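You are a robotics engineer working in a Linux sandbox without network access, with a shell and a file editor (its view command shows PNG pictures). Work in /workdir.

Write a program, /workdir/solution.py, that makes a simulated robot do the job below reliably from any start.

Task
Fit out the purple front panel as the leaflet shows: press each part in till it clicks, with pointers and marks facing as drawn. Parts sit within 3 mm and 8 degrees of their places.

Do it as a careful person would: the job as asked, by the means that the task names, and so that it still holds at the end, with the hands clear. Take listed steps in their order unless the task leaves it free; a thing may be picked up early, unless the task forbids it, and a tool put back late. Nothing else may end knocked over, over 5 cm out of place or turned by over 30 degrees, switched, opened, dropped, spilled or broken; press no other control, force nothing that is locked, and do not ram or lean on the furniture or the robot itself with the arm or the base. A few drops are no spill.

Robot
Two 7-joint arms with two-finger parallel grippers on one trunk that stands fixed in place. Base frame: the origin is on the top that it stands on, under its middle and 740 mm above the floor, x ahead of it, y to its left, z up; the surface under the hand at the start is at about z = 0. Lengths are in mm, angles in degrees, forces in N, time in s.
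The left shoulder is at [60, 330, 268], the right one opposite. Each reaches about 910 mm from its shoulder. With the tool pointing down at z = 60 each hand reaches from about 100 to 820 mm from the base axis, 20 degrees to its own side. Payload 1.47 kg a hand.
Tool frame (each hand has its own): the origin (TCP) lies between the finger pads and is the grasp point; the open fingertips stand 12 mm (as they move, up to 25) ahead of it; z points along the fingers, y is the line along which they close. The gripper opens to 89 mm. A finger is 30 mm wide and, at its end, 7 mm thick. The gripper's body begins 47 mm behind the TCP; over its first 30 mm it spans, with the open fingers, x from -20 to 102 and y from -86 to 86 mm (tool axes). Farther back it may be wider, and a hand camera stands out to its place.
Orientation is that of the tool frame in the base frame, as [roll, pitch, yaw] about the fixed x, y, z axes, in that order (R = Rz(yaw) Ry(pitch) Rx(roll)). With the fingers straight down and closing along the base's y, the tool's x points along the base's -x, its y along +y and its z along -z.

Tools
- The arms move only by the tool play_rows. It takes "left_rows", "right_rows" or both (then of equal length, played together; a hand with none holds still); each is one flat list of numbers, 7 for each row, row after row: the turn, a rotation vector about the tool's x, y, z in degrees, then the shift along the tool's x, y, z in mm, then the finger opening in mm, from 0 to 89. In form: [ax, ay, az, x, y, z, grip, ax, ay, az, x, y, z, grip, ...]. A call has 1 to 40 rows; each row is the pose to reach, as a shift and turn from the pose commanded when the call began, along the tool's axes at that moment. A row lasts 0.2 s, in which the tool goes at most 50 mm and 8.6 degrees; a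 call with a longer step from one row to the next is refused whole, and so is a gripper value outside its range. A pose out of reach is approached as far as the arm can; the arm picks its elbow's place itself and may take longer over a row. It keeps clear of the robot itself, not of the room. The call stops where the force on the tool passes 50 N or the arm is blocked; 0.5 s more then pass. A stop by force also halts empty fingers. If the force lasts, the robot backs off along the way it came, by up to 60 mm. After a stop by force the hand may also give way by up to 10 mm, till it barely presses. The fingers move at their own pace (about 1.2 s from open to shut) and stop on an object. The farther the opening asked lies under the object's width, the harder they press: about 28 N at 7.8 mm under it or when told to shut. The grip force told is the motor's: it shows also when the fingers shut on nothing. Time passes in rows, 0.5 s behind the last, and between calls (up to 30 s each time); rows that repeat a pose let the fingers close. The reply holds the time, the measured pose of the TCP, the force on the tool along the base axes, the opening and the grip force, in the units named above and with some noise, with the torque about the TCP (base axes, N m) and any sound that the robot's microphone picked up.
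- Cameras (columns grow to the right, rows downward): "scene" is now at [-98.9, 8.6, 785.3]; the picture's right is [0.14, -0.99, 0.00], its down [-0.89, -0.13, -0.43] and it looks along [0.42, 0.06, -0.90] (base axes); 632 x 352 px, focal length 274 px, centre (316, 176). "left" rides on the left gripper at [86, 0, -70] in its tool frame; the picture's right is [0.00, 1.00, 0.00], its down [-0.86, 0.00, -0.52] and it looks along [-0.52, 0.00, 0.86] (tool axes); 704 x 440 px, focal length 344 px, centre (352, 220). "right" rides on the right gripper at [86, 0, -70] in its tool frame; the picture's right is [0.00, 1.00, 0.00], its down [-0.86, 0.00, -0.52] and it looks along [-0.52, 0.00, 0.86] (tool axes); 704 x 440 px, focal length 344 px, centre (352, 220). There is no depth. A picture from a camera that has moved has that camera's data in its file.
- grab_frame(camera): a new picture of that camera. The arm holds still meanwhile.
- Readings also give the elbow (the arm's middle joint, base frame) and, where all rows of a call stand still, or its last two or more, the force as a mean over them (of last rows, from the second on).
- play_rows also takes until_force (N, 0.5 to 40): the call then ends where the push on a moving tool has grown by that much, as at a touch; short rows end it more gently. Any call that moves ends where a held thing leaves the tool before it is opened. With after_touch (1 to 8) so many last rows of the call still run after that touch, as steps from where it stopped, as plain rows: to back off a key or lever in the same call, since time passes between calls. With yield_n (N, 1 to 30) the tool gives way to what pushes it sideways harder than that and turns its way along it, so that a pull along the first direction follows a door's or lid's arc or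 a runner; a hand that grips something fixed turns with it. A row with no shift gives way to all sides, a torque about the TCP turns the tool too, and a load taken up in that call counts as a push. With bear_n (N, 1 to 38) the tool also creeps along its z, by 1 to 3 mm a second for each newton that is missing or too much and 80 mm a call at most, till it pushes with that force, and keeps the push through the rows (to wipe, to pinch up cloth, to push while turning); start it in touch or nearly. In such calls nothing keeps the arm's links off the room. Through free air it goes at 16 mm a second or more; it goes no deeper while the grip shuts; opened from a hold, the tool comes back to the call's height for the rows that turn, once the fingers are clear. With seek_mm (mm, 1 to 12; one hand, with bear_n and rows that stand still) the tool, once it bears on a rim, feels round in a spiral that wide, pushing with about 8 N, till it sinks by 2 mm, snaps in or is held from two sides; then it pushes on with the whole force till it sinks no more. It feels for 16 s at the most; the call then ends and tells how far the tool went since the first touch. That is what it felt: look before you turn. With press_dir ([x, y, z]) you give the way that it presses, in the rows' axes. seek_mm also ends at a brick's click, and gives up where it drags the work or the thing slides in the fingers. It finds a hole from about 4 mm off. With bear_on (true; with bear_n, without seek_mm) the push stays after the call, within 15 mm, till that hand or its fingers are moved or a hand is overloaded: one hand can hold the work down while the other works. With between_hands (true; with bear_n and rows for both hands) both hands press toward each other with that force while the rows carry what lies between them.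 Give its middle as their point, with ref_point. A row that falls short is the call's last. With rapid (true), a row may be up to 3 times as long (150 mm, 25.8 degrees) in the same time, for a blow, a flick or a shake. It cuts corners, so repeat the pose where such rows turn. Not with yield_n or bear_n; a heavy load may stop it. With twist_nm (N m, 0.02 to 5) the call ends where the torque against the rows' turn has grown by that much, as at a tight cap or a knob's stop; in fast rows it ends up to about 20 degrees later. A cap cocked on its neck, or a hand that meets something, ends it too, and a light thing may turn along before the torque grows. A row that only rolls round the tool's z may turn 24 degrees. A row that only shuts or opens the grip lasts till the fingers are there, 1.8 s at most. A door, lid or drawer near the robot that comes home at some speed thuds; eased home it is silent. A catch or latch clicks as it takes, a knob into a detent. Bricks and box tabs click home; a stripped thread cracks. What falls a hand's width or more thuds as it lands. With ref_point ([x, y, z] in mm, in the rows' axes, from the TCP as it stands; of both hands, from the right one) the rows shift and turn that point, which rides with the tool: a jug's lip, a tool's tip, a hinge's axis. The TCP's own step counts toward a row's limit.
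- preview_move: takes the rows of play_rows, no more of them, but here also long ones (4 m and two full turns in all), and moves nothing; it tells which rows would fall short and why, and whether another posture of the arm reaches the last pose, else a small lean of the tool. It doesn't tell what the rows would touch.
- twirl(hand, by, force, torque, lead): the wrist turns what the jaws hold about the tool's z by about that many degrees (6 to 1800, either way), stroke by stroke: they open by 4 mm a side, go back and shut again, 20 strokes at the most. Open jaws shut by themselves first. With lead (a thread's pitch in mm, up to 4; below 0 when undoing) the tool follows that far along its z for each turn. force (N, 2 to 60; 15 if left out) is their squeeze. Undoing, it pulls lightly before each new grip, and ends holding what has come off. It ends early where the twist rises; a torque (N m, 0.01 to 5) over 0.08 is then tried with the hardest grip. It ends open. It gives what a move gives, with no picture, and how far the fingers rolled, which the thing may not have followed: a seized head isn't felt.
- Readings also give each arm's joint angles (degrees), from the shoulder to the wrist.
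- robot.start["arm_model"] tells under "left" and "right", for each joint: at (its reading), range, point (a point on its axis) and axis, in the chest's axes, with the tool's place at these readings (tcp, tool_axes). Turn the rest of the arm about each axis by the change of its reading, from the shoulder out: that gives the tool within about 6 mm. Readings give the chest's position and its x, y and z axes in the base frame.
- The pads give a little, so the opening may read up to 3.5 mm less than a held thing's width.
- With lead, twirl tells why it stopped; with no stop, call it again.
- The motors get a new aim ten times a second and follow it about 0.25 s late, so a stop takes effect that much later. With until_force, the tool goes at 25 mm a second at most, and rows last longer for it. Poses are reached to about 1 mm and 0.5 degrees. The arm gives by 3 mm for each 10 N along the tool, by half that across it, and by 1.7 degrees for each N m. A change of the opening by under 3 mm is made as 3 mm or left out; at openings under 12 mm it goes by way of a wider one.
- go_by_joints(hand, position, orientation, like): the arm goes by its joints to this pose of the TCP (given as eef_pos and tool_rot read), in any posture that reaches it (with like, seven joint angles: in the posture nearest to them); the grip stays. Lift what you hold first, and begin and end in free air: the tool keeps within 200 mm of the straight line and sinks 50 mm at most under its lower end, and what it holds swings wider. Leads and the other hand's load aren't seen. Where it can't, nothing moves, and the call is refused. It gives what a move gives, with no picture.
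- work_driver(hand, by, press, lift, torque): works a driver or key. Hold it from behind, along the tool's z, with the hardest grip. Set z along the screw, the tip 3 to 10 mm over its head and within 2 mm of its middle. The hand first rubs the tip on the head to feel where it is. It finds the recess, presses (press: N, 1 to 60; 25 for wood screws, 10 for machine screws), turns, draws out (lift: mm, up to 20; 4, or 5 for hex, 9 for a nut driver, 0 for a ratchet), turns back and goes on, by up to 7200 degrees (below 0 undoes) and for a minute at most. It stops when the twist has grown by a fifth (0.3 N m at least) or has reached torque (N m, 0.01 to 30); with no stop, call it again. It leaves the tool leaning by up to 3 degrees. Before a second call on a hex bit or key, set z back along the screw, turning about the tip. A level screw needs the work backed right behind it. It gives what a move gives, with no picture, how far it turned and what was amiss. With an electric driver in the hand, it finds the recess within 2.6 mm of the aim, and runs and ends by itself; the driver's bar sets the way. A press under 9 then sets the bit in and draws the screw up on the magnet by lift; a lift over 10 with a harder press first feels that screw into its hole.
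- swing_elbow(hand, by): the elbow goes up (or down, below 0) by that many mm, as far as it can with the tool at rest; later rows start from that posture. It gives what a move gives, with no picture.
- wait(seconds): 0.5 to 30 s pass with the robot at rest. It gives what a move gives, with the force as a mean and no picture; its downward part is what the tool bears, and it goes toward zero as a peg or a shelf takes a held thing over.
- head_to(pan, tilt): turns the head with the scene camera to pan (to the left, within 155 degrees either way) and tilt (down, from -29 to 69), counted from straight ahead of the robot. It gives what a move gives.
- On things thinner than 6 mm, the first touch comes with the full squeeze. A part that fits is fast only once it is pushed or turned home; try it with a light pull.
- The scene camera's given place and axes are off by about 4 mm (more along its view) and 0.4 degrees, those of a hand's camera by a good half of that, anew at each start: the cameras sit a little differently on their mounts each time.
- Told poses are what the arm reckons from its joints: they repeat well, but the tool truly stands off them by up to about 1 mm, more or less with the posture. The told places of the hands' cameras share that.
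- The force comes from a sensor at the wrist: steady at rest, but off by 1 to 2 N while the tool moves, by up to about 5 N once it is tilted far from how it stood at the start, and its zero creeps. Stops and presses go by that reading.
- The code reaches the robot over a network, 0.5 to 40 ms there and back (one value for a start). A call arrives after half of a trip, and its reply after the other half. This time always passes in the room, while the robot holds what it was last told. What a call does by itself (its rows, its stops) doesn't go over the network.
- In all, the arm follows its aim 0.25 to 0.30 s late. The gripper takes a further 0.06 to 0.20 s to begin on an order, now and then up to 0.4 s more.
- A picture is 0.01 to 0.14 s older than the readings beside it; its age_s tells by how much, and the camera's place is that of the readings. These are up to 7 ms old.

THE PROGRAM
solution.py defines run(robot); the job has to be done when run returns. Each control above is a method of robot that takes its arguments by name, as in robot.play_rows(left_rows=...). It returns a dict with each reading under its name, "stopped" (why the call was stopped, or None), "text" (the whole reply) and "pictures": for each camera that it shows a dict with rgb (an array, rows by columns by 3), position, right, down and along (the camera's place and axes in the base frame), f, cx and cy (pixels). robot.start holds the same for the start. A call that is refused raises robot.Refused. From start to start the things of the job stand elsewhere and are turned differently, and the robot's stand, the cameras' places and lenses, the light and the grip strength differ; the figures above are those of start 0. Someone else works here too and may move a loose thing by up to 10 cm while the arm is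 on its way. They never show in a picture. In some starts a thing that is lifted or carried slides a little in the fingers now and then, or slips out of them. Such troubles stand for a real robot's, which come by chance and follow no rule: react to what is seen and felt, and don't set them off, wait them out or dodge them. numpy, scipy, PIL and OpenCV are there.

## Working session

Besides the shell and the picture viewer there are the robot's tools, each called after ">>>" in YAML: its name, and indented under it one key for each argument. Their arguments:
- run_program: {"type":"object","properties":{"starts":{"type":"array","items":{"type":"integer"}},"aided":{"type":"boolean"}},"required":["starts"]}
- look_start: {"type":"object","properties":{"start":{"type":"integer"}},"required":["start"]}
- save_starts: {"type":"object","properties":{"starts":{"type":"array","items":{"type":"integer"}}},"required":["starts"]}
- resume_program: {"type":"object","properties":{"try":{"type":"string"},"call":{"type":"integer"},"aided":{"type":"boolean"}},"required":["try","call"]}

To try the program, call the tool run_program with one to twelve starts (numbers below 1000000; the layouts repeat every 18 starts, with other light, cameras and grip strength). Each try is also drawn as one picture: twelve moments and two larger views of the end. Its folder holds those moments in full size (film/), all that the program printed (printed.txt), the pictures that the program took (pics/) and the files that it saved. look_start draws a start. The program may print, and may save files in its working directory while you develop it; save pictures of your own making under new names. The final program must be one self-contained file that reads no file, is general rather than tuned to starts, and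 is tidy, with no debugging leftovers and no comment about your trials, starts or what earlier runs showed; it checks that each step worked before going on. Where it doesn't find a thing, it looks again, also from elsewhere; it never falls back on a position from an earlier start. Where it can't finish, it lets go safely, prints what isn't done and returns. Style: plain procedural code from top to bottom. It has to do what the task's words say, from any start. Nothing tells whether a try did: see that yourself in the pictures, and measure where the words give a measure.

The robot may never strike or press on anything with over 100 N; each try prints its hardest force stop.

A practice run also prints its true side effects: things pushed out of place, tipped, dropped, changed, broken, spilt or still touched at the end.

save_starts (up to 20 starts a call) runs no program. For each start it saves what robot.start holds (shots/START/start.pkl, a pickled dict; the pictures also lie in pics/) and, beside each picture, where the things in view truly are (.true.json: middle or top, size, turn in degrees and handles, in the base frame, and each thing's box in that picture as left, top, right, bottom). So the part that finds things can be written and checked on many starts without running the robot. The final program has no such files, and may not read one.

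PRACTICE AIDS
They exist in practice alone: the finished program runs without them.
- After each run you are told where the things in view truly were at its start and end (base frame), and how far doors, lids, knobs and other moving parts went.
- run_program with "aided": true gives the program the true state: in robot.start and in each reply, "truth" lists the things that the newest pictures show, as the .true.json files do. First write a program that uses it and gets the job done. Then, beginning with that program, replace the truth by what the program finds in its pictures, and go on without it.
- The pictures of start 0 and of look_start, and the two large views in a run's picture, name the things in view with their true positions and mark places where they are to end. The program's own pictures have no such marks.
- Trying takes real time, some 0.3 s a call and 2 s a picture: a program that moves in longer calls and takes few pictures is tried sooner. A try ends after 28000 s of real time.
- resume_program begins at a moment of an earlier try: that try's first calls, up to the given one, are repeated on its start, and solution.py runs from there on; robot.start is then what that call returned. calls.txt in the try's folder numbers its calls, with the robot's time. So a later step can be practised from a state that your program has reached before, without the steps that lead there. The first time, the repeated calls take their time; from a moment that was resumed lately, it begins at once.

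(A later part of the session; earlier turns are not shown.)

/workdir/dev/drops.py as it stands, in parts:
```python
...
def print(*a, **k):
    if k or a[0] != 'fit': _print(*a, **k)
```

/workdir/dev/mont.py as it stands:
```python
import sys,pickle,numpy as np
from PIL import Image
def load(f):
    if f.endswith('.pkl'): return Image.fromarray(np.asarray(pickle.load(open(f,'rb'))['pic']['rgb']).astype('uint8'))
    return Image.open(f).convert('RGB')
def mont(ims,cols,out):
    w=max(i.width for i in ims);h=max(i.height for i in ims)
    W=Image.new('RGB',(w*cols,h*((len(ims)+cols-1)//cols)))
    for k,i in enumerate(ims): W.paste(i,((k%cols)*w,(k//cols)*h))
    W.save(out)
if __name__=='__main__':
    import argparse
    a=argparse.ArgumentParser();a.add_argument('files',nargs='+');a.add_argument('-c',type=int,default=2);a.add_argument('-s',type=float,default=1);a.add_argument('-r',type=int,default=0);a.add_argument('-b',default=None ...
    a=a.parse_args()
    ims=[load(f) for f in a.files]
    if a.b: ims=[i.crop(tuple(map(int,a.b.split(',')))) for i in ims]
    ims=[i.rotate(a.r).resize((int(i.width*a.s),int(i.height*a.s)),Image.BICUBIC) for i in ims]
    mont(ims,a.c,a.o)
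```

>>> run_program:
  starts: [300,301,302,303,304,305,306,307,308,309,310,311]

```text
start 300: the program ran to its end; ended at 447 s after 361 calls; force stops 0; side effects: none; picture: runs/028_start300/film.png
truly, at the start (base frame, mm): black cable socket middle [107.0, 133.0, 16.0], turned -127.0 degrees; black dust cap middle [443.0, 184.0, 10.0], turned -68.0 degrees; red cable socket middle [402.0, -207.0, 16.0], turned -114.0 degrees; red dust cap middle [371.0, -328.0, 10.0], turned 125.0 degrees; green pilot lamp middle [96.0, -142.0, 14.0], turned -110.0 degrees; yellow pilot lamp middle [281.0, -253.0, 14.0], turned -6.0 degrees; large knob middle [242.0, -165.0, 9.0], turned -174.0 degrees; small knob middle [375.0, -157.0, 9.0], turned 149.0 degrees; rocker switch middle [160.0, 32.0, 15.0], turned -175.0 degrees; amp meter middle [95.0, 216.0, 12.0], turned -26.0 degrees; vent grille middle [404.0, 357.0, 8.0], turned 30.0 degrees; front panel middle [345.0, 5.0, 30.0], turned -90.0 degrees; leaflet middle [620.0, 23.0, 133.0], turned -90.0 degrees
truly, at the end (base frame, mm): black cable socket middle [266.0, 45.0, 36.0], turned -158.0 degrees; black dust cap middle [266.0, 45.0, 53.0], turned -99.0 degrees; red cable socket middle [266.0, -35.0, 36.0], turned -84.0 degrees; red dust cap middle [266.0, -34.0, 53.0], turned -174.0 degrees; green pilot lamp middle [435.0, -3.0, 38.0], turned -65.0 degrees; large knob middle [381.0, 52.0, 50.0], turned -91.0 degrees; small knob middle [381.0, -1.0, 50.0], turned -90.0 degrees; rocker switch middle [381.0, -48.0, 37.0], turned -90.0 degrees; amp meter middle [433.0, 50.0, 36.0], turned -90.0 degrees; vent grille middle [320.0, 5.0, 39.0], turned -90.0 degrees
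fit amp meter - it needs another grip
All parts have clicked into their places.

start 301: the program ran to its end; ended at 429 s after 341 calls; force stops 0; side effects: none; picture: runs/028_start301/film.png
truly, at the start (base frame, mm): black cable socket middle [400.0, 179.0, 16.0], turned -159.0 degrees; black dust cap middle [230.0, -146.0, 10.0], turned -74.0 degrees; red cable socket middle [292.0, -192.0, 16.0], turned 178.0 degrees; red dust cap middle [308.0, -144.0, 10.0], turned 170.0 degrees; green pilot lamp middle [319.0, 165.0, 14.0], turned 68.0 degrees; yellow pilot lamp middle [420.0, -332.0, 14.0], turned 168.0 degrees; large knob middle [260.0, 177.0, 9.0], turned 127.0 degrees; small knob middle [458.0, -163.0, 9.0], turned -129.0 degrees; rocker switch middle [173.0, -177.0, 15.0], turned -141.0 degrees; amp meter middle [461.0, 204.0, 12.0], turned -82.0 degrees; vent grille middle [346.0, 291.0, 8.0], turned -98.0 degrees; front panel middle [345.0, 5.0, 30.0], turned -90.0 degrees; leaflet middle [614.0, 24.0, 133.0], turned -92.0 degrees; thermal switch middle [330.0, 550.0, 10.0], turned -90.0 degrees; terminal boot middle [255.0, 545.0, 14.0], turned -10.0 degrees; snubber capacitor middle [395.0, 595.0, 13.0], turned -105.0 degrees
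truly, at the end (base frame, mm): black cable socket middle [266.0, 45.0, 36.0], turned 171.0 degrees; black dust cap middle [266.0, 45.0, 53.0], turned -60.0 degrees; red cable socket middle [266.0, -35.0, 36.0], turned -151.0 degrees; red dust cap middle [266.0, -36.0, 53.0], turned -175.0 degrees; green pilot lamp middle [435.0, -3.0, 38.0], turned 54.0 degrees; yellow pilot lamp middle [435.0, -48.0, 38.0], turned -162.0 degrees; large knob middle [381.0, 52.0, 50.0], turned -91.0 degrees; small knob middle [381.0, -1.0, 50.0], turned -88.0 degrees; rocker switch middle [381.0, -48.0, 37.0], turned -90.0 degrees; amp meter middle [433.0, 50.0, 36.0], turned -90.0 degrees; vent grille middle [320.0, 5.0, 39.0], turned -90.0 degrees
All parts have clicked into their places.

start 302: the program ran to its end; ended at 614 s after 490 calls; force stops 0; side effects: none; picture: runs/028_start302/film.png
truly, at the start (base frame, mm): black cable socket middle [476.0, -20.0, 16.0], turned -134.0 degrees; black dust cap middle [149.0, -96.0, 10.0], turned 155.0 degrees; red cable socket middle [314.0, -294.0, 16.0], turned -108.0 degrees; red dust cap middle [278.0, -474.0, 10.0], turned -161.0 degrees; green pilot lamp middle [375.0, -349.0, 14.0], turned -177.0 degrees; large knob middle [400.0, -4.0, 9.0], turned 38.0 degrees; small knob middle [415.0, -290.0, 9.0], turned -117.0 degrees; rocker switch middle [102.0, -229.0, 15.0], turned 8.0 degrees; amp meter middle [414.0, 163.0, 12.0], turned -5.0 degrees; vent grille middle [271.0, 44.0, 8.0], turned -165.0 degrees; leaflet middle [624.0, -127.0, 133.0], turned -89.0 degrees; front panel middle [345.0, -145.0, 30.0], turned -90.0 degrees
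truly, at the end (base frame, mm): black cable socket middle [265.0, -105.0, 36.0], turned -103.0 degrees; black dust cap middle [265.0, -105.0, 53.0], turned 156.0 degrees; red cable socket middle [266.0, -185.0, 36.0], turned -77.0 degrees; red dust cap middle [265.0, -185.0, 53.0], turned -86.0 degrees; yellow pilot lamp middle [435.0, -198.0, 38.0], turned -24.0 degrees; large knob middle [381.0, -98.0, 50.0], turned -90.0 degrees; small knob middle [381.0, -151.0, 50.0], turned -93.0 degrees; rocker switch middle [381.0, -198.0, 37.0], turned -90.0 degrees; amp meter middle [433.0, -100.0, 36.0], turned -90.0 degrees; vent grille middle [320.0, -145.0, 39.0], turned 90.0 degrees; terminal boot middle [255.0, 395.0, 14.0], turned -10.0 degrees
fit rocker switch - it needs another grip
fit rocker switch - it slipped out of the fingers
fit rocker switch - it needs another grip
fit rocker switch - it needs another grip
fit yellow lamp - it needs another grip
fit black cap - the fingers did not close on it properly
fit black cap - it needs another grip
All parts have clicked into their places.

start 303: the program ran to its end; ended at 435 s after 368 calls; force stops 0; side effects: none; picture: runs/028_start303/film.png
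truly, at the start (base frame, mm): black cable socket middle [257.0, 192.0, 16.0], turned 85.0 degrees; black dust cap middle [174.0, 240.0, 10.0], turned 39.0 degrees; red cable socket middle [246.0, -218.0, 16.0], turned 53.0 degrees; red dust cap middle [454.0, -146.0, 10.0], turned 25.0 degrees; green pilot lamp middle [298.0, -148.0, 14.0], turned -10.0 degrees; yellow pilot lamp middle [203.0, -337.0, 14.0], turned -86.0 degrees; large knob middle [139.0, -50.0, 9.0], turned 150.0 degrees; small knob middle [355.0, -138.0, 9.0], turned -86.0 degrees; rocker switch middle [259.0, 143.0, 15.0], turned 101.0 degrees; amp meter middle [449.0, 359.0, 12.0], turned 130.0 degrees; vent grille middle [434.0, 228.0, 8.0], turned -71.0 degrees; front panel middle [345.0, 5.0, 30.0], turned -90.0 degrees; leaflet middle [616.0, 22.0, 133.0], turned -92.0 degrees
truly, at the end (base frame, mm): black cable socket middle [266.0, 46.0, 36.0], turned 71.0 degrees; black dust cap middle [266.0, 46.0, 53.0], turned 4.0 degrees; red cable socket middle [266.0, -34.0, 36.0], turned 73.0 degrees; red dust cap middle [266.0, -34.0, 53.0], turned 73.0 degrees; yellow pilot lamp middle [435.0, -47.0, 38.0], turned -46.0 degrees; large knob middle [380.0, 53.0, 50.0], turned -90.0 degrees; small knob middle [381.0, 0.0, 50.0], turned -90.0 degrees; rocker switch middle [381.0, -47.0, 37.0], turned -90.0 degrees; amp meter middle [432.0, 51.0, 36.0], turned -90.0 degrees; vent grille middle [319.0, 6.0, 39.0], turned -90.0 degrees
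fit yellow lamp - it needs another grip
fit black cap - it needs another grip
All parts have clicked into their places.

start 304: the program ran to its end; ended at 419 s after 328 calls; force stops 0; side effects: none; picture: runs/028_start304/film.png
truly, at the start (base frame, mm): black cable socket middle [118.0, -62.0, 16.0], turned 29.0 degrees; black dust cap middle [391.0, 143.0, 10.0], turned 39.0 degrees; red cable socket middle [196.0, -207.0, 16.0], turned -153.0 degrees; red dust cap middle [316.0, -198.0, 10.0], turned 163.0 degrees; green pilot lamp middle [475.0, -286.0, 14.0], turned -83.0 degrees; yellow pilot lamp middle [370.0, -152.0, 14.0], turned -89.0 degrees; large knob middle [124.0, 146.0, 9.0], turned 112.0 degrees; small knob middle [445.0, -160.0, 9.0], turned -136.0 degrees; rocker switch middle [497.0, 46.0, 15.0], turned -65.0 degrees; amp meter middle [371.0, 347.0, 12.0], turned -179.0 degrees; vent grille middle [415.0, 258.0, 8.0], turned 126.0 degrees; leaflet middle [629.0, 5.0, 133.0], turned -90.0 degrees; front panel middle [345.0, 5.0, 30.0], turned -90.0 degrees
truly, at the end (base frame, mm): black cable socket middle [266.0, 45.0, 36.0], turned 59.0 degrees; black dust cap middle [266.0, 45.0, 53.0], turned 8.0 degrees; red cable socket middle [266.0, -35.0, 36.0], turned -123.0 degrees; red dust cap middle [266.0, -35.0, 53.0], turned -166.0 degrees; large knob middle [381.0, 52.0, 50.0], turned -90.0 degrees; small knob middle [381.0, -1.0, 50.0], turned -90.0 degrees; rocker switch middle [381.0, -48.0, 37.0], turned -90.0 degrees; amp meter middle [433.0, 50.0, 36.0], turned -90.0 degrees; vent grille middle [320.0, 5.0, 39.0], turned 90.0 degrees
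All parts have clicked into their places.

start 305: the program ran to its end; ended at 459 s after 360 calls; force stops 0; side effects: none; picture: runs/028_start305/film.png
truly, at the start (base frame, mm): black cable socket middle [364.0, -108.0, 16.0], turned -177.0 degrees; black dust cap middle [312.0, 312.0, 10.0], turned 171.0 degrees; red cable socket middle [285.0, -209.0, 16.0], turned 18.0 degrees; red dust cap middle [215.0, -88.0, 10.0], turned -100.0 degrees; green pilot lamp middle [345.0, -267.0, 14.0], turned 142.0 degrees; yellow pilot lamp middle [160.0, -96.0, 14.0], turned -145.0 degrees; large knob middle [403.0, 317.0, 9.0], turned 166.0 degrees; small knob middle [153.0, -136.0, 9.0], turned -6.0 degrees; rocker switch middle [265.0, -96.0, 15.0], turned -122.0 degrees; amp meter middle [247.0, 225.0, 12.0], turned 103.0 degrees; vent grille middle [192.0, 309.0, 8.0], turned 89.0 degrees; front panel middle [295.0, 55.0, 30.0], turned -90.0 degrees; leaflet middle [563.0, 31.0, 133.0], turned -91.0 degrees
truly, at the end (base frame, mm): black cable socket middle [217.0, 95.0, 36.0], turned -147.0 degrees; black dust cap middle [217.0, 95.0, 53.0], turned 125.0 degrees; red cable socket middle [216.0, 15.0, 36.0], turned 47.0 degrees; red dust cap middle [216.0, 15.0, 53.0], turned -85.0 degrees; green pilot lamp middle [385.0, 47.0, 38.0], turned -172.0 degrees; yellow pilot lamp middle [385.0, 2.0, 38.0], turned -115.0 degrees; large knob middle [331.0, 102.0, 50.0], turned -90.0 degrees; small knob middle [331.0, 49.0, 50.0], turned -90.0 degrees; rocker switch middle [331.0, 2.0, 37.0], turned -90.0 degrees; amp meter middle [383.0, 100.0, 36.0], turned -90.0 degrees; vent grille middle [270.0, 55.0, 39.0], turned -90.0 degrees
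fit vent grille - it needs another grip
All parts have clicked into their places.

start 306: the program ran to its end; ended at 489 s after 369 calls; force stops 0; side effects: none; picture: runs/028_start306/film.png
truly, at the start (base frame, mm): black cable socket middle [269.0, 157.0, 16.0], turned 86.0 degrees; black dust cap middle [322.0, 155.0, 10.0], turned -44.0 degrees; red cable socket middle [443.0, -265.0, 16.0], turned -63.0 degrees; red dust cap middle [310.0, -108.0, 10.0], turned 47.0 degrees; green pilot lamp middle [209.0, -218.0, 14.0], turned -174.0 degrees; yellow pilot lamp middle [308.0, -286.0, 14.0], turned 59.0 degrees; large knob middle [84.0, 224.0, 9.0], turned 179.0 degrees; small knob middle [249.0, -191.0, 9.0], turned -34.0 degrees; rocker switch middle [480.0, -185.0, 15.0], turned 139.0 degrees; amp meter middle [382.0, 195.0, 12.0], turned 119.0 degrees; vent grille middle [266.0, 266.0, 8.0], turned 103.0 degrees; front panel middle [345.0, 5.0, 30.0], turned -90.0 degrees; leaflet middle [633.0, -70.0, 133.0], turned -90.0 degrees
truly, at the end (base frame, mm): black cable socket middle [266.0, 46.0, 36.0], turned 70.0 degrees; black dust cap middle [266.0, 46.0, 53.0], turned -59.0 degrees; red cable socket middle [266.0, -34.0, 36.0], turned -18.0 degrees; red dust cap middle [266.0, -34.0, 53.0], turned 77.0 degrees; large knob middle [380.0, 53.0, 50.0], turned -91.0 degrees; small knob middle [381.0, 0.0, 50.0], turned -89.0 degrees; rocker switch middle [381.0, -47.0, 37.0], turned -90.0 degrees; amp meter middle [432.0, 51.0, 36.0], turned -90.0 degrees; vent grille middle [320.0, 6.0, 39.0], turned 90.0 degrees
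fit large knob - it needs another grip
All parts have clicked into their places.

start 307: the program ran to its end; ended at 497 s after 393 calls; force stops 0; side effects: none; picture: runs/028_start307/film.png
truly, at the start (base frame, mm): black cable socket middle [495.0, 24.0, 16.0], turned -162.0 degrees; black dust cap middle [503.0, 267.0, 10.0], turned 29.0 degrees; red cable socket middle [444.0, -196.0, 16.0], turned 27.0 degrees; red dust cap middle [284.0, -178.0, 10.0], turned -142.0 degrees; green pilot lamp middle [124.0, -165.0, 14.0], turned 24.0 degrees; yellow pilot lamp middle [240.0, -301.0, 14.0], turned -98.0 degrees; large knob middle [448.0, 373.0, 9.0], turned 53.0 degrees; small knob middle [177.0, -67.0, 9.0], turned -176.0 degrees; rocker switch middle [285.0, -355.0, 15.0], turned 34.0 degrees; amp meter middle [255.0, 287.0, 12.0], turned 157.0 degrees; vent grille middle [415.0, 170.0, 8.0], turned -155.0 degrees; front panel middle [345.0, 5.0, 30.0], turned -90.0 degrees; leaflet middle [629.0, 5.0, 133.0], turned -90.0 degrees
truly, at the end (base frame, mm): black cable socket middle [265.0, 45.0, 36.0], turned 178.0 degrees; black dust cap middle [265.0, 45.0, 53.0], turned -16.0 degrees; red cable socket middle [266.0, -35.0, 36.0], turned 57.0 degrees; red dust cap middle [266.0, -35.0, 53.0], turned -128.0 degrees; yellow pilot lamp middle [435.0, -48.0, 38.0], turned -83.0 degrees; large knob middle [380.0, 52.0, 50.0], turned -91.0 degrees; small knob middle [381.0, -1.0, 50.0], turned -89.0 degrees; rocker switch middle [381.0, -48.0, 37.0], turned -90.0 degrees; amp meter middle [432.0, 50.0, 36.0], turned -90.0 degrees; vent grille middle [319.0, 5.0, 39.0], turned -90.0 degrees; finned heatsink middle [315.0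, 825.0, 33.0], turned -90.0 degrees
fit black socket - it is not where it was
fit green lamp - it needs another grip
All parts have clicked into their places.

start 308: the program ran to its end; ended at 455 s after 370 calls; force stops 0; side effects: none; picture: runs/028_start308/film.png
truly, at the start (base frame, mm): black cable socket middle [257.0, 246.0, 16.0], turned 123.0 degrees; black dust cap middle [392.0, 37.0, 10.0], turned 22.0 degrees; red cable socket middle [202.0, -333.0, 16.0], turned -78.0 degrees; red dust cap middle [258.0, -294.0, 10.0], turned -95.0 degrees; green pilot lamp middle [357.0, -296.0, 14.0], turned 61.0 degrees; yellow pilot lamp middle [388.0, -218.0, 14.0], turned -68.0 degrees; large knob middle [94.0, 40.0, 9.0], turned 108.0 degrees; small knob middle [305.0, -337.0, 9.0], turned -98.0 degrees; rocker switch middle [163.0, -242.0, 15.0], turned -66.0 degrees; amp meter middle [280.0, 85.0, 12.0], turned 88.0 degrees; vent grille middle [147.0, 173.0, 8.0], turned 26.0 degrees; leaflet middle [529.0, -95.0, 133.0], turned -90.0 degrees; front panel middle [245.0, -95.0, 30.0], turned -90.0 degrees
truly, at the end (base frame, mm): black cable socket middle [166.0, -55.0, 36.0], turned 79.0 degrees; black dust cap middle [166.0, -55.0, 53.0], turned 37.0 degrees; red cable socket middle [166.0, -135.0, 36.0], turned 27.0 degrees; yellow pilot lamp middle [335.0, -148.0, 38.0], turned -64.0 degrees; large knob middle [281.0, -48.0, 50.0], turned -90.0 degrees; rocker switch middle [281.0, -148.0, 37.0], turned -90.0 degrees; amp meter middle [333.0, -50.0, 36.0], turned -90.0 degrees; vent grille middle [220.0, -95.0, 39.0], turned 90.0 degrees; finned heatsink middle [215.0, 725.0, 33.0], turned -90.0 degrees
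fit red socket - it needs another grip
fit rocker switch - it needs another grip
All parts have clicked into their places.

start 309: the program ran to its end; ended at 589 s after 468 calls; force stops 0; side effects: none; picture: runs/028_start309/film.png
truly, at the start (base frame, mm): black cable socket middle [264.0, 172.0, 16.0], turned 175.0 degrees; black dust cap middle [421.0, 181.0, 10.0], turned 129.0 degrees; red cable socket middle [412.0, -254.0, 16.0], turned -109.0 degrees; red dust cap middle [311.0, -302.0, 10.0], turned 105.0 degrees; green pilot lamp middle [167.0, 5.0, 14.0], turned -150.0 degrees; yellow pilot lamp middle [316.0, -397.0, 14.0], turned 138.0 degrees; large knob middle [108.0, -91.0, 9.0], turned 180.0 degrees; small knob middle [174.0, -286.0, 9.0], turned 47.0 degrees; rocker switch middle [516.0, -281.0, 15.0], turned 155.0 degrees; amp meter middle [271.0, 55.0, 12.0], turned -144.0 degrees; vent grille middle [323.0, 190.0, 8.0], turned 91.0 degrees; front panel middle [345.0, -95.0, 30.0], turned -90.0 degrees; leaflet middle [613.0, -23.0, 133.0], turned -86.0 degrees
truly, at the end (base frame, mm): black cable socket middle [266.0, -54.0, 36.0], turned 144.0 degrees; black dust cap middle [266.0, -54.0, 54.0], turned 84.0 degrees; red cable socket middle [266.0, -134.0, 36.0], turned -72.0 degrees; red dust cap middle [266.0, -135.0, 53.0], turned 135.0 degrees; green pilot lamp middle [435.0, -102.0, 38.0], turned 165.0 degrees; yellow pilot lamp middle [435.0, -147.0, 38.0], turned -175.0 degrees; large knob middle [381.0, -47.0, 50.0], turned -90.0 degrees; small knob middle [381.0, -100.0, 50.0], turned -89.0 degrees; rocker switch middle [381.0, -147.0, 37.0], turned -90.0 degrees; amp meter middle [433.0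, -49.0, 36.0], turned -90.0 degrees; vent grille middle [320.0, -94.0, 39.0], turned 90.0 degrees
fit red socket - it is not where it was
fit red socket - it needs another grip
fit small knob - it needs another grip
fit large knob - it slipped out of the fingers
fit large knob - it needs another grip
All parts have clicked into their places.

start 310: the program ran to its end; ended at 482 s after 381 calls; force stops 0; side effects: none; picture: runs/028_start310/film.png
truly, at the start (base frame, mm): black cable socket middle [382.0, 299.0, 16.0], turned 106.0 degrees; red cable socket middle [423.0, -150.0, 16.0], turned 17.0 degrees; red dust cap middle [197.0, -77.0, 10.0], turned -172.0 degrees; green pilot lamp middle [181.0, 144.0, 14.0], turned 5.0 degrees; yellow pilot lamp middle [491.0, 78.0, 14.0], turned 157.0 degrees; large knob middle [288.0, -107.0, 9.0], turned 64.0 degrees; small knob middle [420.0, -70.0, 9.0], turned -109.0 degrees; rocker switch middle [269.0, -33.0, 15.0], turned -27.0 degrees; amp meter middle [460.0, 254.0, 12.0], turned 108.0 degrees; vent grille middle [290.0, 323.0, 8.0], turned 98.0 degrees; front panel middle [345.0, 105.0, 30.0], turned -90.0 degrees; leaflet middle [627.0, 142.0, 133.0], turned -89.0 degrees
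truly, at the end (base frame, mm): black cable socket middle [265.0, 145.0, 36.0], turned 75.0 degrees; black dust cap middle [265.0, 145.0, 53.0], turned 172.0 degrees; red cable socket middle [266.0, 65.0, 36.0], turned 61.0 degrees; red dust cap middle [266.0, 65.0, 53.0], turned -172.0 degrees; yellow pilot lamp middle [434.0, 51.0, 38.0], turned 157.0 degrees; large knob middle [380.0, 151.0, 50.0], turned -90.0 degrees; small knob middle [380.0, 98.0, 50.0], turned -89.0 degrees; rocker switch middle [380.0, 51.0, 37.0], turned -90.0 degrees; amp meter middle [432.0, 149.0, 36.0], turned -90.0 degrees; vent grille middle [319.0, 104.0, 39.0], turned 90.0 degrees
fit red socket - it is not where it was
fit black cap - it needs another grip
All parts have clicked into their places.

start 311: the program ran to its end; ended at 568 s after 434 calls; force stops 0; side effects: none; picture: runs/028_start311/film.png
truly, at the start (base frame, mm): black cable socket middle [351.0, 282.0, 16.0], turned -49.0 degrees; black dust cap middle [108.0, -109.0, 10.0], turned 144.0 degrees; red cable socket middle [355.0, -226.0, 16.0], turned -53.0 degrees; red dust cap middle [31.0, -152.0, 10.0], turned 106.0 degrees; green pilot lamp middle [281.0, -345.0, 14.0], turned 156.0 degrees; yellow pilot lamp middle [91.0, -54.0, 14.0], turned 138.0 degrees; large knob middle [112.0, 2.0, 9.0], turned -46.0 degrees; small knob middle [240.0, -393.0, 9.0], turned -174.0 degrees; rocker switch middle [258.0, -208.0, 15.0], turned 164.0 degrees; amp meter middle [354.0, 192.0, 12.0], turned 16.0 degrees; vent grille middle [66.0, 199.0, 8.0], turned 47.0 degrees; front panel middle [295.0, -45.0, 30.0], turned -90.0 degrees; leaflet middle [576.0, -65.0, 133.0], turned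 -90.0 degrees
truly, at the end (base frame, mm): black cable socket middle [216.0, -5.0, 36.0], turned -109.0 degrees; black dust cap middle [216.0, -5.0, 53.0], turned 129.0 degrees; red cable socket middle [216.0, -85.0, 36.0], turned -15.0 degrees; red dust cap middle [216.0, -85.0, 53.0], turned 135.0 degrees; green pilot lamp middle [385.0, -53.0, 38.0], turned -159.0 degrees; yellow pilot lamp middle [385.0, -98.0, 38.0], turned 92.0 degrees; large knob middle [331.0, 2.0, 50.0], turned -90.0 degrees; small knob middle [331.0, -51.0, 50.0], turned -90.0 degrees; rocker switch middle [331.0, -98.0, 37.0], turned -90.0 degrees; amp meter middle [383.0, 0.0, 36.0], turned -90.0 degrees; vent grille middle [270.0, -45.0, 39.0], turned 90.0 degrees; finned heatsink middle [265.0, 775.0, 33.0], turned -90.0 degrees
fit vent grille - it needs another grip
fit vent grille - it slipped out of the fingers
fit vent grille - it does not go into its place
All parts have clicked into their places.
```

```bash
cd /workdir; cmp solution.py dev/final_v2.py && echo same; ls runs | tail -15; ls runs/028_start300 | head; ls runs/028_start300/pics | tail -12; cat dev/lib.py | head -60
```

```text
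same
027_start25
027_start26
027_start27
028_start300
028_start301
028_start302
028_start303
028_start304
028_start305
028_start306
028_start307
028_start308
028_start309
028_start310
028_start311
calls.txt
film
film.png
pics
printed.txt
solution.py
361_right.json
361_right.png
364_right.json
364_right.png
381_left.json
381_left.png
383_left.json
383_left.png
387_left.json
387_left.png
391_left.json
391_left.png
import sys,glob,pickle,time,json,os,numpy as np
from PIL import Image
np.set_printoptions(suppress=True,linewidth=220,precision=2)
exec(compile(''.join(open(f).read() for f in sorted(glob.glob('/workdir/src/*.py'))),'sol','exec'))
from mont import mont
NM={'red socket':'red cable socket','black socket':'black cable socket','yellow lamp':'yellow pilot lamp','green lamp':'green pilot lamp','red cap':'red dust cap','black cap':'black dust cap'}
def tn(n): return NM.get(n,n)
def overlay(view,solids,wanted=None,box=None,s=3):
    E=model_edges(view,solids,range(len(solids)) if wanted is None else wanted); p=edge_pixels(view,solids,E)
    if box is None: box=(int(p[:,0].min()-15),int(p[:,1].min()-15),int(p[:,0].max()+15),int(p[:,1].max()+15))
    im=Image.fromarray(np.clip(view['rgb'],0,255).astype('uint8')).crop(box); im=np.array(im.resize((int(im.width*s),int(im.height*s)),Image.BICUBIC))
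    for q in ((p-box[:2]+.5)*s-.5).round().astype(int):
        if 0<=q[0]<im.shape[1] and 0<=q[1]<im.shape[0]: im[q[1],q[0]]=(0,255,255)
    return Image.fromarray(im[::-1,::-1])
def load(run,n):
    run=glob.glob(f'/workdir/runs/{run}')[0]
    d=pickle.load(open(f'{run}/v{int(n):04d}.pkl','rb')); JOB.clear(); JOB.update(d['job']); d['pic']['rgb']=cv2.imdecode(d['pic']['rgb'],1); h=d['cam']
    v=make_view(d['pic']) if h=='scene' else make_view({**d['pic'],'position':carry(tool(h),CAMERA)},JOB['mount'][h],finger_solids(tool(h),reading(h,'width')))
    return v,h,{t['name']:t for t in d['truth'] or []}
def sheet(ims,c,out='/workdir/pics/m.png'):
    W,H=max(i.width for i in ims),max(i.height for i in ims); M=Image.new('RGB',(W*c,H*((len(ims)+c-1)//c)))
    for i,im in enumerate(ims): M.paste(im,(i%c*W,i//c*H))
    M.save(out)
def pics(pattern):
    for f in sorted(glob.glob(f'/workdir/runs/{pattern}/v*.pkl')):
        yield f.split('/')[-2],int(f[-8:-4]),pickle.load(open(f,'rb'))
def logged(pattern,word):
    for f in sorted(glob.glob(f'/workdir/runs/{pattern}/log.txt')):
        for l in open(f):
            if word in l and 'RAISED' not in l and os.path.exists(f[:-7]+'v%04d.pkl'%int(l.split()[0])): yield f.split('/')[-2],int(l.split()[0]),l
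def true_frame(n,T):
    t=T[tn(n)]; return level_frame(*t['centre'][:2],t['centre'][2]-PARTS[n]['size'][2]/2 if t['centre'][2]>20 else 0,t['yaw']+90)
def study_views(run,c):
    run=glob.glob(f'/workdir/runs/{run}')[0].split('/')[-1]
    cs=[k for k in sorted(int(f[-8:-4]) for f in glob.glob(f'/workdir/runs/{run}/v*.pkl')) if k<=int(c)][-3:]
    out=[load(run,k) for k in cs]; T={}
    for o in out: T.update(o[2])
    return [o[0] for o in out],T
def crop(v,n,f,size=200,mm=None):
    p=project(v,middle(n,f)).astype(int); r=int((mm or max(PARTS[n]['size'])*.6+12)*344/np.linalg.norm(f[1]-v['frame'][1]))
    return overlay(v,part_solids(v,n,f),None,(p[0]-r,p[1]-r,p[0]+r,p[1]+r),size/2/r)
def rawpic(path):
    j=json.load(open(path[:-4]+'.json')); j['rgb']=np.array(Image.open(path).convert('RGB')); return j
_M=pickle.load(open('/workdir/shots/17/start.pkl','rb'))['arm_model']
def fk(h,q):
    m=_M[h]; F=(np.eye(3),np.zeros(3)); out=[]
    for p,a,at,x in zip(m['point'],m['axis'],m['at'],q):
        p=np.array(p); R=spin(np.array(a)*(x-at)); F=chain(F,(R,p-R@p)); out.append(carry(F,p)+(0,0,268))
    return np.array(out+[carry(F,m['tcp'])+(0,0,268)])
```

>>> run_program:
  starts: [312,313,314,315,316,317]

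```text
start 312: the program ran to its end; ended at 572 s after 442 calls; force stops 0; side effects: none; picture: runs/029_start312/film.png
truly, at the start (base frame, mm): black cable socket middle [310.0, 142.0, 16.0], turned -147.0 degrees; black dust cap middle [360.0, 367.0, 10.0], turned -108.0 degrees; red cable socket middle [317.0, -325.0, 16.0], turned 147.0 degrees; red dust cap middle [235.0, -278.0, 10.0], turned 101.0 degrees; green pilot lamp middle [260.0, -163.0, 14.0], turned -130.0 degrees; yellow pilot lamp middle [240.0, -207.0, 14.0], turned 49.0 degrees; large knob middle [446.0, -137.0, 9.0], turned -57.0 degrees; small knob middle [148.0, 46.0, 9.0], turned -67.0 degrees; rocker switch middle [428.0, -203.0, 15.0], turned -116.0 degrees; amp meter middle [125.0, 195.0, 12.0], turned -101.0 degrees; vent grille middle [367.0, 227.0, 8.0], turned 17.0 degrees; front panel middle [345.0, 5.0, 30.0], turned -90.0 degrees; leaflet middle [629.0, -13.0, 133.0], turned -89.0 degrees
truly, at the end (base frame, mm): black cable socket middle [265.0, 46.0, 36.0], turned -162.0 degrees; black dust cap middle [265.0, 46.0, 53.0], turned -167.0 degrees; red cable socket middle [266.0, -35.0, 36.0], turned -153.0 degrees; red dust cap middle [266.0, -35.0, 53.0], turned 86.0 degrees; green pilot lamp middle [435.0, -2.0, 38.0], turned -130.0 degrees; yellow pilot lamp middle [435.0, -47.0, 38.0], turned 49.0 degrees; large knob middle [380.0, 53.0, 50.0], turned -90.0 degrees; small knob middle [381.0, 0.0, 50.0], turned -89.0 degrees; rocker switch middle [381.0, -47.0, 37.0], turned -90.0 degrees; amp meter middle [432.0, 51.0, 36.0], turned -90.0 degrees; vent grille middle [319.0, 6.0, 39.0], turned -90.0 degrees
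fit vent grille - it has not clicked
fit vent grille - it is not where it was
fit amp meter - it needs another grip
All parts have clicked into their places.

start 313: the program ran to its end; ended at 461 s after 373 calls; force stops 0; side effects: none; picture: runs/029_start313/film.png
truly, at the start (base frame, mm): black cable socket middle [171.0, 91.0, 16.0], turned 137.0 degrees; black dust cap middle [192.0, 250.0, 10.0], turned -81.0 degrees; red cable socket middle [348.0, -317.0, 16.0], turned -120.0 degrees; red dust cap middle [427.0, -183.0, 10.0], turned 66.0 degrees; green pilot lamp middle [362.0, -180.0, 14.0], turned 94.0 degrees; large knob middle [364.0, 218.0, 9.0], turned 136.0 degrees; small knob middle [260.0, -299.0, 9.0], turned -173.0 degrees; rocker switch middle [309.0, -197.0, 15.0], turned 111.0 degrees; amp meter middle [80.0, 159.0, 12.0], turned -172.0 degrees; vent grille middle [459.0, 225.0, 8.0], turned 101.0 degrees; front panel middle [345.0, 5.0, 30.0], turned -90.0 degrees; leaflet middle [619.0, 6.0, 133.0], turned -87.0 degrees
truly, at the end (base frame, mm): black cable socket middle [265.0, 45.0, 36.0], turned 122.0 degrees; black dust cap middle [265.0, 45.0, 53.0], turned -117.0 degrees; red cable socket middle [265.0, -35.0, 36.0], turned -60.0 degrees; red dust cap middle [265.0, -35.0, 53.0], turned 95.0 degrees; green pilot lamp middle [435.0, -3.0, 38.0], turned 108.0 degrees; large knob middle [380.0, 52.0, 50.0], turned -90.0 degrees; small knob middle [381.0, -1.0, 50.0], turned -90.0 degrees; rocker switch middle [381.0, -48.0, 37.0], turned -90.0 degrees; amp meter middle [432.0, 50.0, 36.0], turned -90.0 degrees; vent grille middle [319.0, 5.0, 39.0], turned 90.0 degrees
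fit black cap - it needs another grip
All parts have clicked into their places.

start 314: the program ran to its end; ended at 585 s after 466 calls; force stops 0; side effects: none; picture: runs/029_start314/film.png
truly, at the start (base frame, mm): black cable socket middle [213.0, 164.0, 16.0], turned -75.0 degrees; black dust cap middle [194.0, 333.0, 10.0], turned 128.0 degrees; red cable socket middle [189.0, -287.0, 16.0], turned -18.0 degrees; red dust cap middle [92.0, -191.0, 10.0], turned -84.0 degrees; green pilot lamp middle [273.0, -132.0, 14.0], turned 66.0 degrees; yellow pilot lamp middle [281.0, -204.0, 14.0], turned -104.0 degrees; large knob middle [328.0, 331.0, 9.0], turned -89.0 degrees; small knob middle [338.0, -133.0, 9.0], turned -79.0 degrees; rocker switch middle [392.0, 119.0, 15.0], turned -86.0 degrees; amp meter middle [17.0, 218.0, 12.0], turned -62.0 degrees; vent grille middle [310.0, 208.0, 8.0], turned 57.0 degrees; leaflet middle [521.0, -14.0, 133.0], turned -90.0 degrees; front panel middle [245.0, 5.0, 30.0], turned -90.0 degrees
truly, at the end (base frame, mm): black cable socket middle [166.0, 46.0, 36.0], turned -75.0 degrees; black dust cap middle [166.0, 46.0, 53.0], turned 101.0 degrees; red cable socket middle [166.0, -34.0, 36.0], turned 46.0 degrees; red dust cap middle [166.0, -35.0, 53.0], turned -5.0 degrees; green pilot lamp middle [335.0, -2.0, 38.0], turned 81.0 degrees; yellow pilot lamp middle [335.0, -47.0, 38.0], turned -19.0 degrees; large knob middle [280.0, 53.0, 50.0], turned -90.0 degrees; small knob middle [281.0, 0.0, 50.0], turned -90.0 degrees; rocker switch middle [281.0, -47.0, 37.0], turned -90.0 degrees; amp meter middle [332.0, 51.0, 36.0], turned -90.0 degrees; vent grille middle [220.0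, 6.0, 39.0], turned -90.0 degrees; finned heatsink middle [215.0, 825.0, 33.0], turned -90.0 degrees
fit red socket - it needs another grip
fit amp meter - it needs another grip
fit yellow lamp - the fingers did not close on it properly
fit yellow lamp - it needs another grip
fit red cap - it needs another grip
fit black cap - it needs another grip
All parts have clicked into their places.

start 315: the program ran to its end; ended at 492 s after 375 calls; force stops 0; side effects: none; picture: runs/029_start315/film.png
truly, at the start (base frame, mm): black cable socket middle [460.0, 151.0, 16.0], turned -90.0 degrees; black dust cap middle [177.0, 78.0, 10.0], turned 168.0 degrees; red cable socket middle [476.0, -262.0, 16.0], turned 74.0 degrees; red dust cap middle [424.0, -161.0, 10.0], turned -24.0 degrees; green pilot lamp middle [190.0, 26.0, 14.0], turned -17.0 degrees; yellow pilot lamp middle [400.0, -224.0, 14.0], turned 104.0 degrees; large knob middle [396.0, 225.0, 9.0], turned -54.0 degrees; small knob middle [548.0, -238.0, 9.0], turned -21.0 degrees; rocker switch middle [295.0, -176.0, 15.0], turned -110.0 degrees; amp meter middle [177.0, 312.0, 12.0], turned -97.0 degrees; vent grille middle [393.0, 349.0, 8.0], turned -51.0 degrees; leaflet middle [617.0, 11.0, 133.0], turned -92.0 degrees; front panel middle [345.0, 5.0, 30.0], turned -90.0 degrees
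truly, at the end (base frame, mm): black cable socket middle [266.0, 45.0, 36.0], turned -121.0 degrees; black dust cap middle [266.0, 45.0, 53.0], turned 153.0 degrees; red cable socket middle [266.0, -35.0, 36.0], turned 119.0 degrees; red dust cap middle [266.0, -35.0, 53.0], turned 5.0 degrees; green pilot lamp middle [435.0, -3.0, 38.0], turned -17.0 degrees; yellow pilot lamp middle [435.0, -48.0, 38.0], turned 119.0 degrees; large knob middle [381.0, 52.0, 50.0], turned -91.0 degrees; small knob middle [381.0, -1.0, 50.0], turned -86.0 degrees; rocker switch middle [381.0, -48.0, 37.0], turned -90.0 degrees; amp meter middle [433.0, 50.0, 36.0], turned -90.0 degrees; vent grille middle [320.0, 5.0, 39.0], turned -90.0 degrees
fit amp meter - it needs another grip
fit small knob - it needs another grip
All parts have clicked into their places.

start 316: the program ran to its end; ended at 450 s after 349 calls; force stops 0; side effects: none; picture: runs/029_start316/film.png
truly, at the start (base frame, mm): black cable socket middle [150.0, 1.0, 16.0], turned -147.0 degrees; black dust cap middle [298.0, 126.0, 10.0], turned 153.0 degrees; red cable socket middle [325.0, -301.0, 16.0], turned -153.0 degrees; red dust cap middle [392.0, -138.0, 10.0], turned -178.0 degrees; green pilot lamp middle [392.0, -261.0, 14.0], turned -113.0 degrees; yellow pilot lamp middle [496.0, -51.0, 14.0], turned -93.0 degrees; large knob middle [347.0, 161.0, 9.0], turned 74.0 degrees; small knob middle [360.0, -209.0, 9.0], turned 38.0 degrees; rocker switch middle [342.0, -138.0, 15.0], turned -130.0 degrees; amp meter middle [419.0, 150.0, 12.0], turned 110.0 degrees; vent grille middle [363.0, 259.0, 8.0], turned 143.0 degrees; front panel middle [345.0, 5.0, 30.0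], turned -90.0 degrees; leaflet middle [629.0, 5.0, 133.0], turned -90.0 degrees
truly, at the end (base frame, mm): black cable socket middle [265.0, 45.0, 36.0], turned -162.0 degrees; black dust cap middle [266.0, 45.0, 53.0], turned 153.0 degrees; red cable socket middle [266.0, -35.0, 36.0], turned -108.0 degrees; red dust cap middle [266.0, -35.0, 54.0], turned -147.0 degrees; large knob middle [380.0, 52.0, 50.0], turned -90.0 degrees; small knob middle [381.0, -1.0, 50.0], turned -91.0 degrees; rocker switch middle [381.0, -48.0, 37.0], turned -90.0 degrees; amp meter middle [432.0, 50.0, 36.0], turned -90.0 degrees; vent grille middle [319.0, 5.0, 39.0], turned 90.0 degrees
All parts have clicked into their places.

start 317: the program ran to its end; ended at 487 s after 379 calls; force stops 0; side effects: none; picture: runs/029_start317/film.png
truly, at the start (base frame, mm): black cable socket middle [166.0, -8.0, 16.0], turned 95.0 degrees; black dust cap middle [374.0, 353.0, 10.0], turned -42.0 degrees; red cable socket middle [259.0, 178.0, 16.0], turned -11.0 degrees; red dust cap middle [346.0, -140.0, 10.0], turned -154.0 degrees; green pilot lamp middle [175.0, -178.0, 14.0], turned -109.0 degrees; yellow pilot lamp middle [283.0, -191.0, 14.0], turned -50.0 degrees; large knob middle [457.0, 242.0, 9.0], turned 7.0 degrees; small knob middle [157.0, -232.0, 9.0], turned 73.0 degrees; rocker switch middle [413.0, -139.0, 15.0], turned 46.0 degrees; amp meter middle [117.0, 205.0, 12.0], turned -27.0 degrees; vent grille middle [364.0, 234.0, 8.0], turned 44.0 degrees; leaflet middle [614.0, -53.0, 133.0], turned -86.0 degrees; front panel middle [345.0, 5.0, 30.0], turned -90.0 degrees; snubber capacitor middle [395.0, 595.0, 13.0], turned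 -105.0 degrees; terminal boot middle [255.0, 545.0, 14.0], turned -10.0 degrees
truly, at the end (base frame, mm): black cable socket middle [266.0, 46.0, 36.0], turned 110.0 degrees; black dust cap middle [266.0, 46.0, 53.0], turned -102.0 degrees; red cable socket middle [266.0, -34.0, 36.0], turned -41.0 degrees; red dust cap middle [266.0, -34.0, 53.0], turned -138.0 degrees; green pilot lamp middle [435.0, -2.0, 38.0], turned -79.0 degrees; large knob middle [381.0, 53.0, 50.0], turned -90.0 degrees; small knob middle [381.0, 0.0, 50.0], turned -92.0 degrees; rocker switch middle [381.0, -47.0, 37.0], turned -90.0 degrees; amp meter middle [433.0, 51.0, 36.0], turned -90.0 degrees; vent grille middle [320.0, 6.0, 39.0], turned -90.0 degrees
fit amp meter - it needs another grip
fit small knob - it needs another grip
All parts have clicked into their places.
```

```bash
cd /workdir; cmp solution.py dev/final_v2.py && echo same; ls runs/029_start316/film; python3 -c "
from PIL import Image
import glob
for f in sorted(glob.glob('runs/029_start316/film/*.png'))+['runs/029_start316/film.png']: print(f, Image.open(f).size)
"; ls runs/029_start316/pics | tail -14; cat runs/029_start316/pics/$(ls runs/029_start316/pics | grep json | tail -1)
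```

```text
same
00_0s.png
01_22s.png
02_45s.png
03_73s.png
04_96s.png
05_124s.png
06_147s.png
07_198s.png
08_248s.png
09_306s.png
10_382s.png
11_450s.png
runs/029_start316/film/00_0s.png (640, 400)
runs/029_start316/film/01_22s.png (640, 400)
runs/029_start316/film/02_45s.png (640, 400)
runs/029_start316/film/03_73s.png (640, 400)
runs/029_start316/film/04_96s.png (640, 400)
runs/029_start316/film/05_124s.png (640, 400)
runs/029_start316/film/06_147s.png (640, 400)
runs/029_start316/film/07_198s.png (640, 400)
runs/029_start316/film/08_248s.png (640, 400)
runs/029_start316/film/09_306s.png (640, 400)
runs/029_start316/film/10_382s.png (640, 400)
runs/029_start316/film/11_450s.png (640, 400)
runs/029_start316/film.png (1280, 1000)
342_right.json
342_right.png
347_right.json
347_right.png
351_right.json
351_right.png
367_left.json
367_left.png
369_left.json
369_left.png
374_left.json
374_left.png
377_left.json
377_left.png
{"position": [264.1, -41.4, 172.8], "right": [-1.0, -0.0015, 0.0036], "down": [0.0006, 0.8561, 0.5169], "along": [-0.0038, 0.5169, -0.8561], "f": 343.7, "cx": 352.0, "cy": 220.0, "age_s": 0.055}
```

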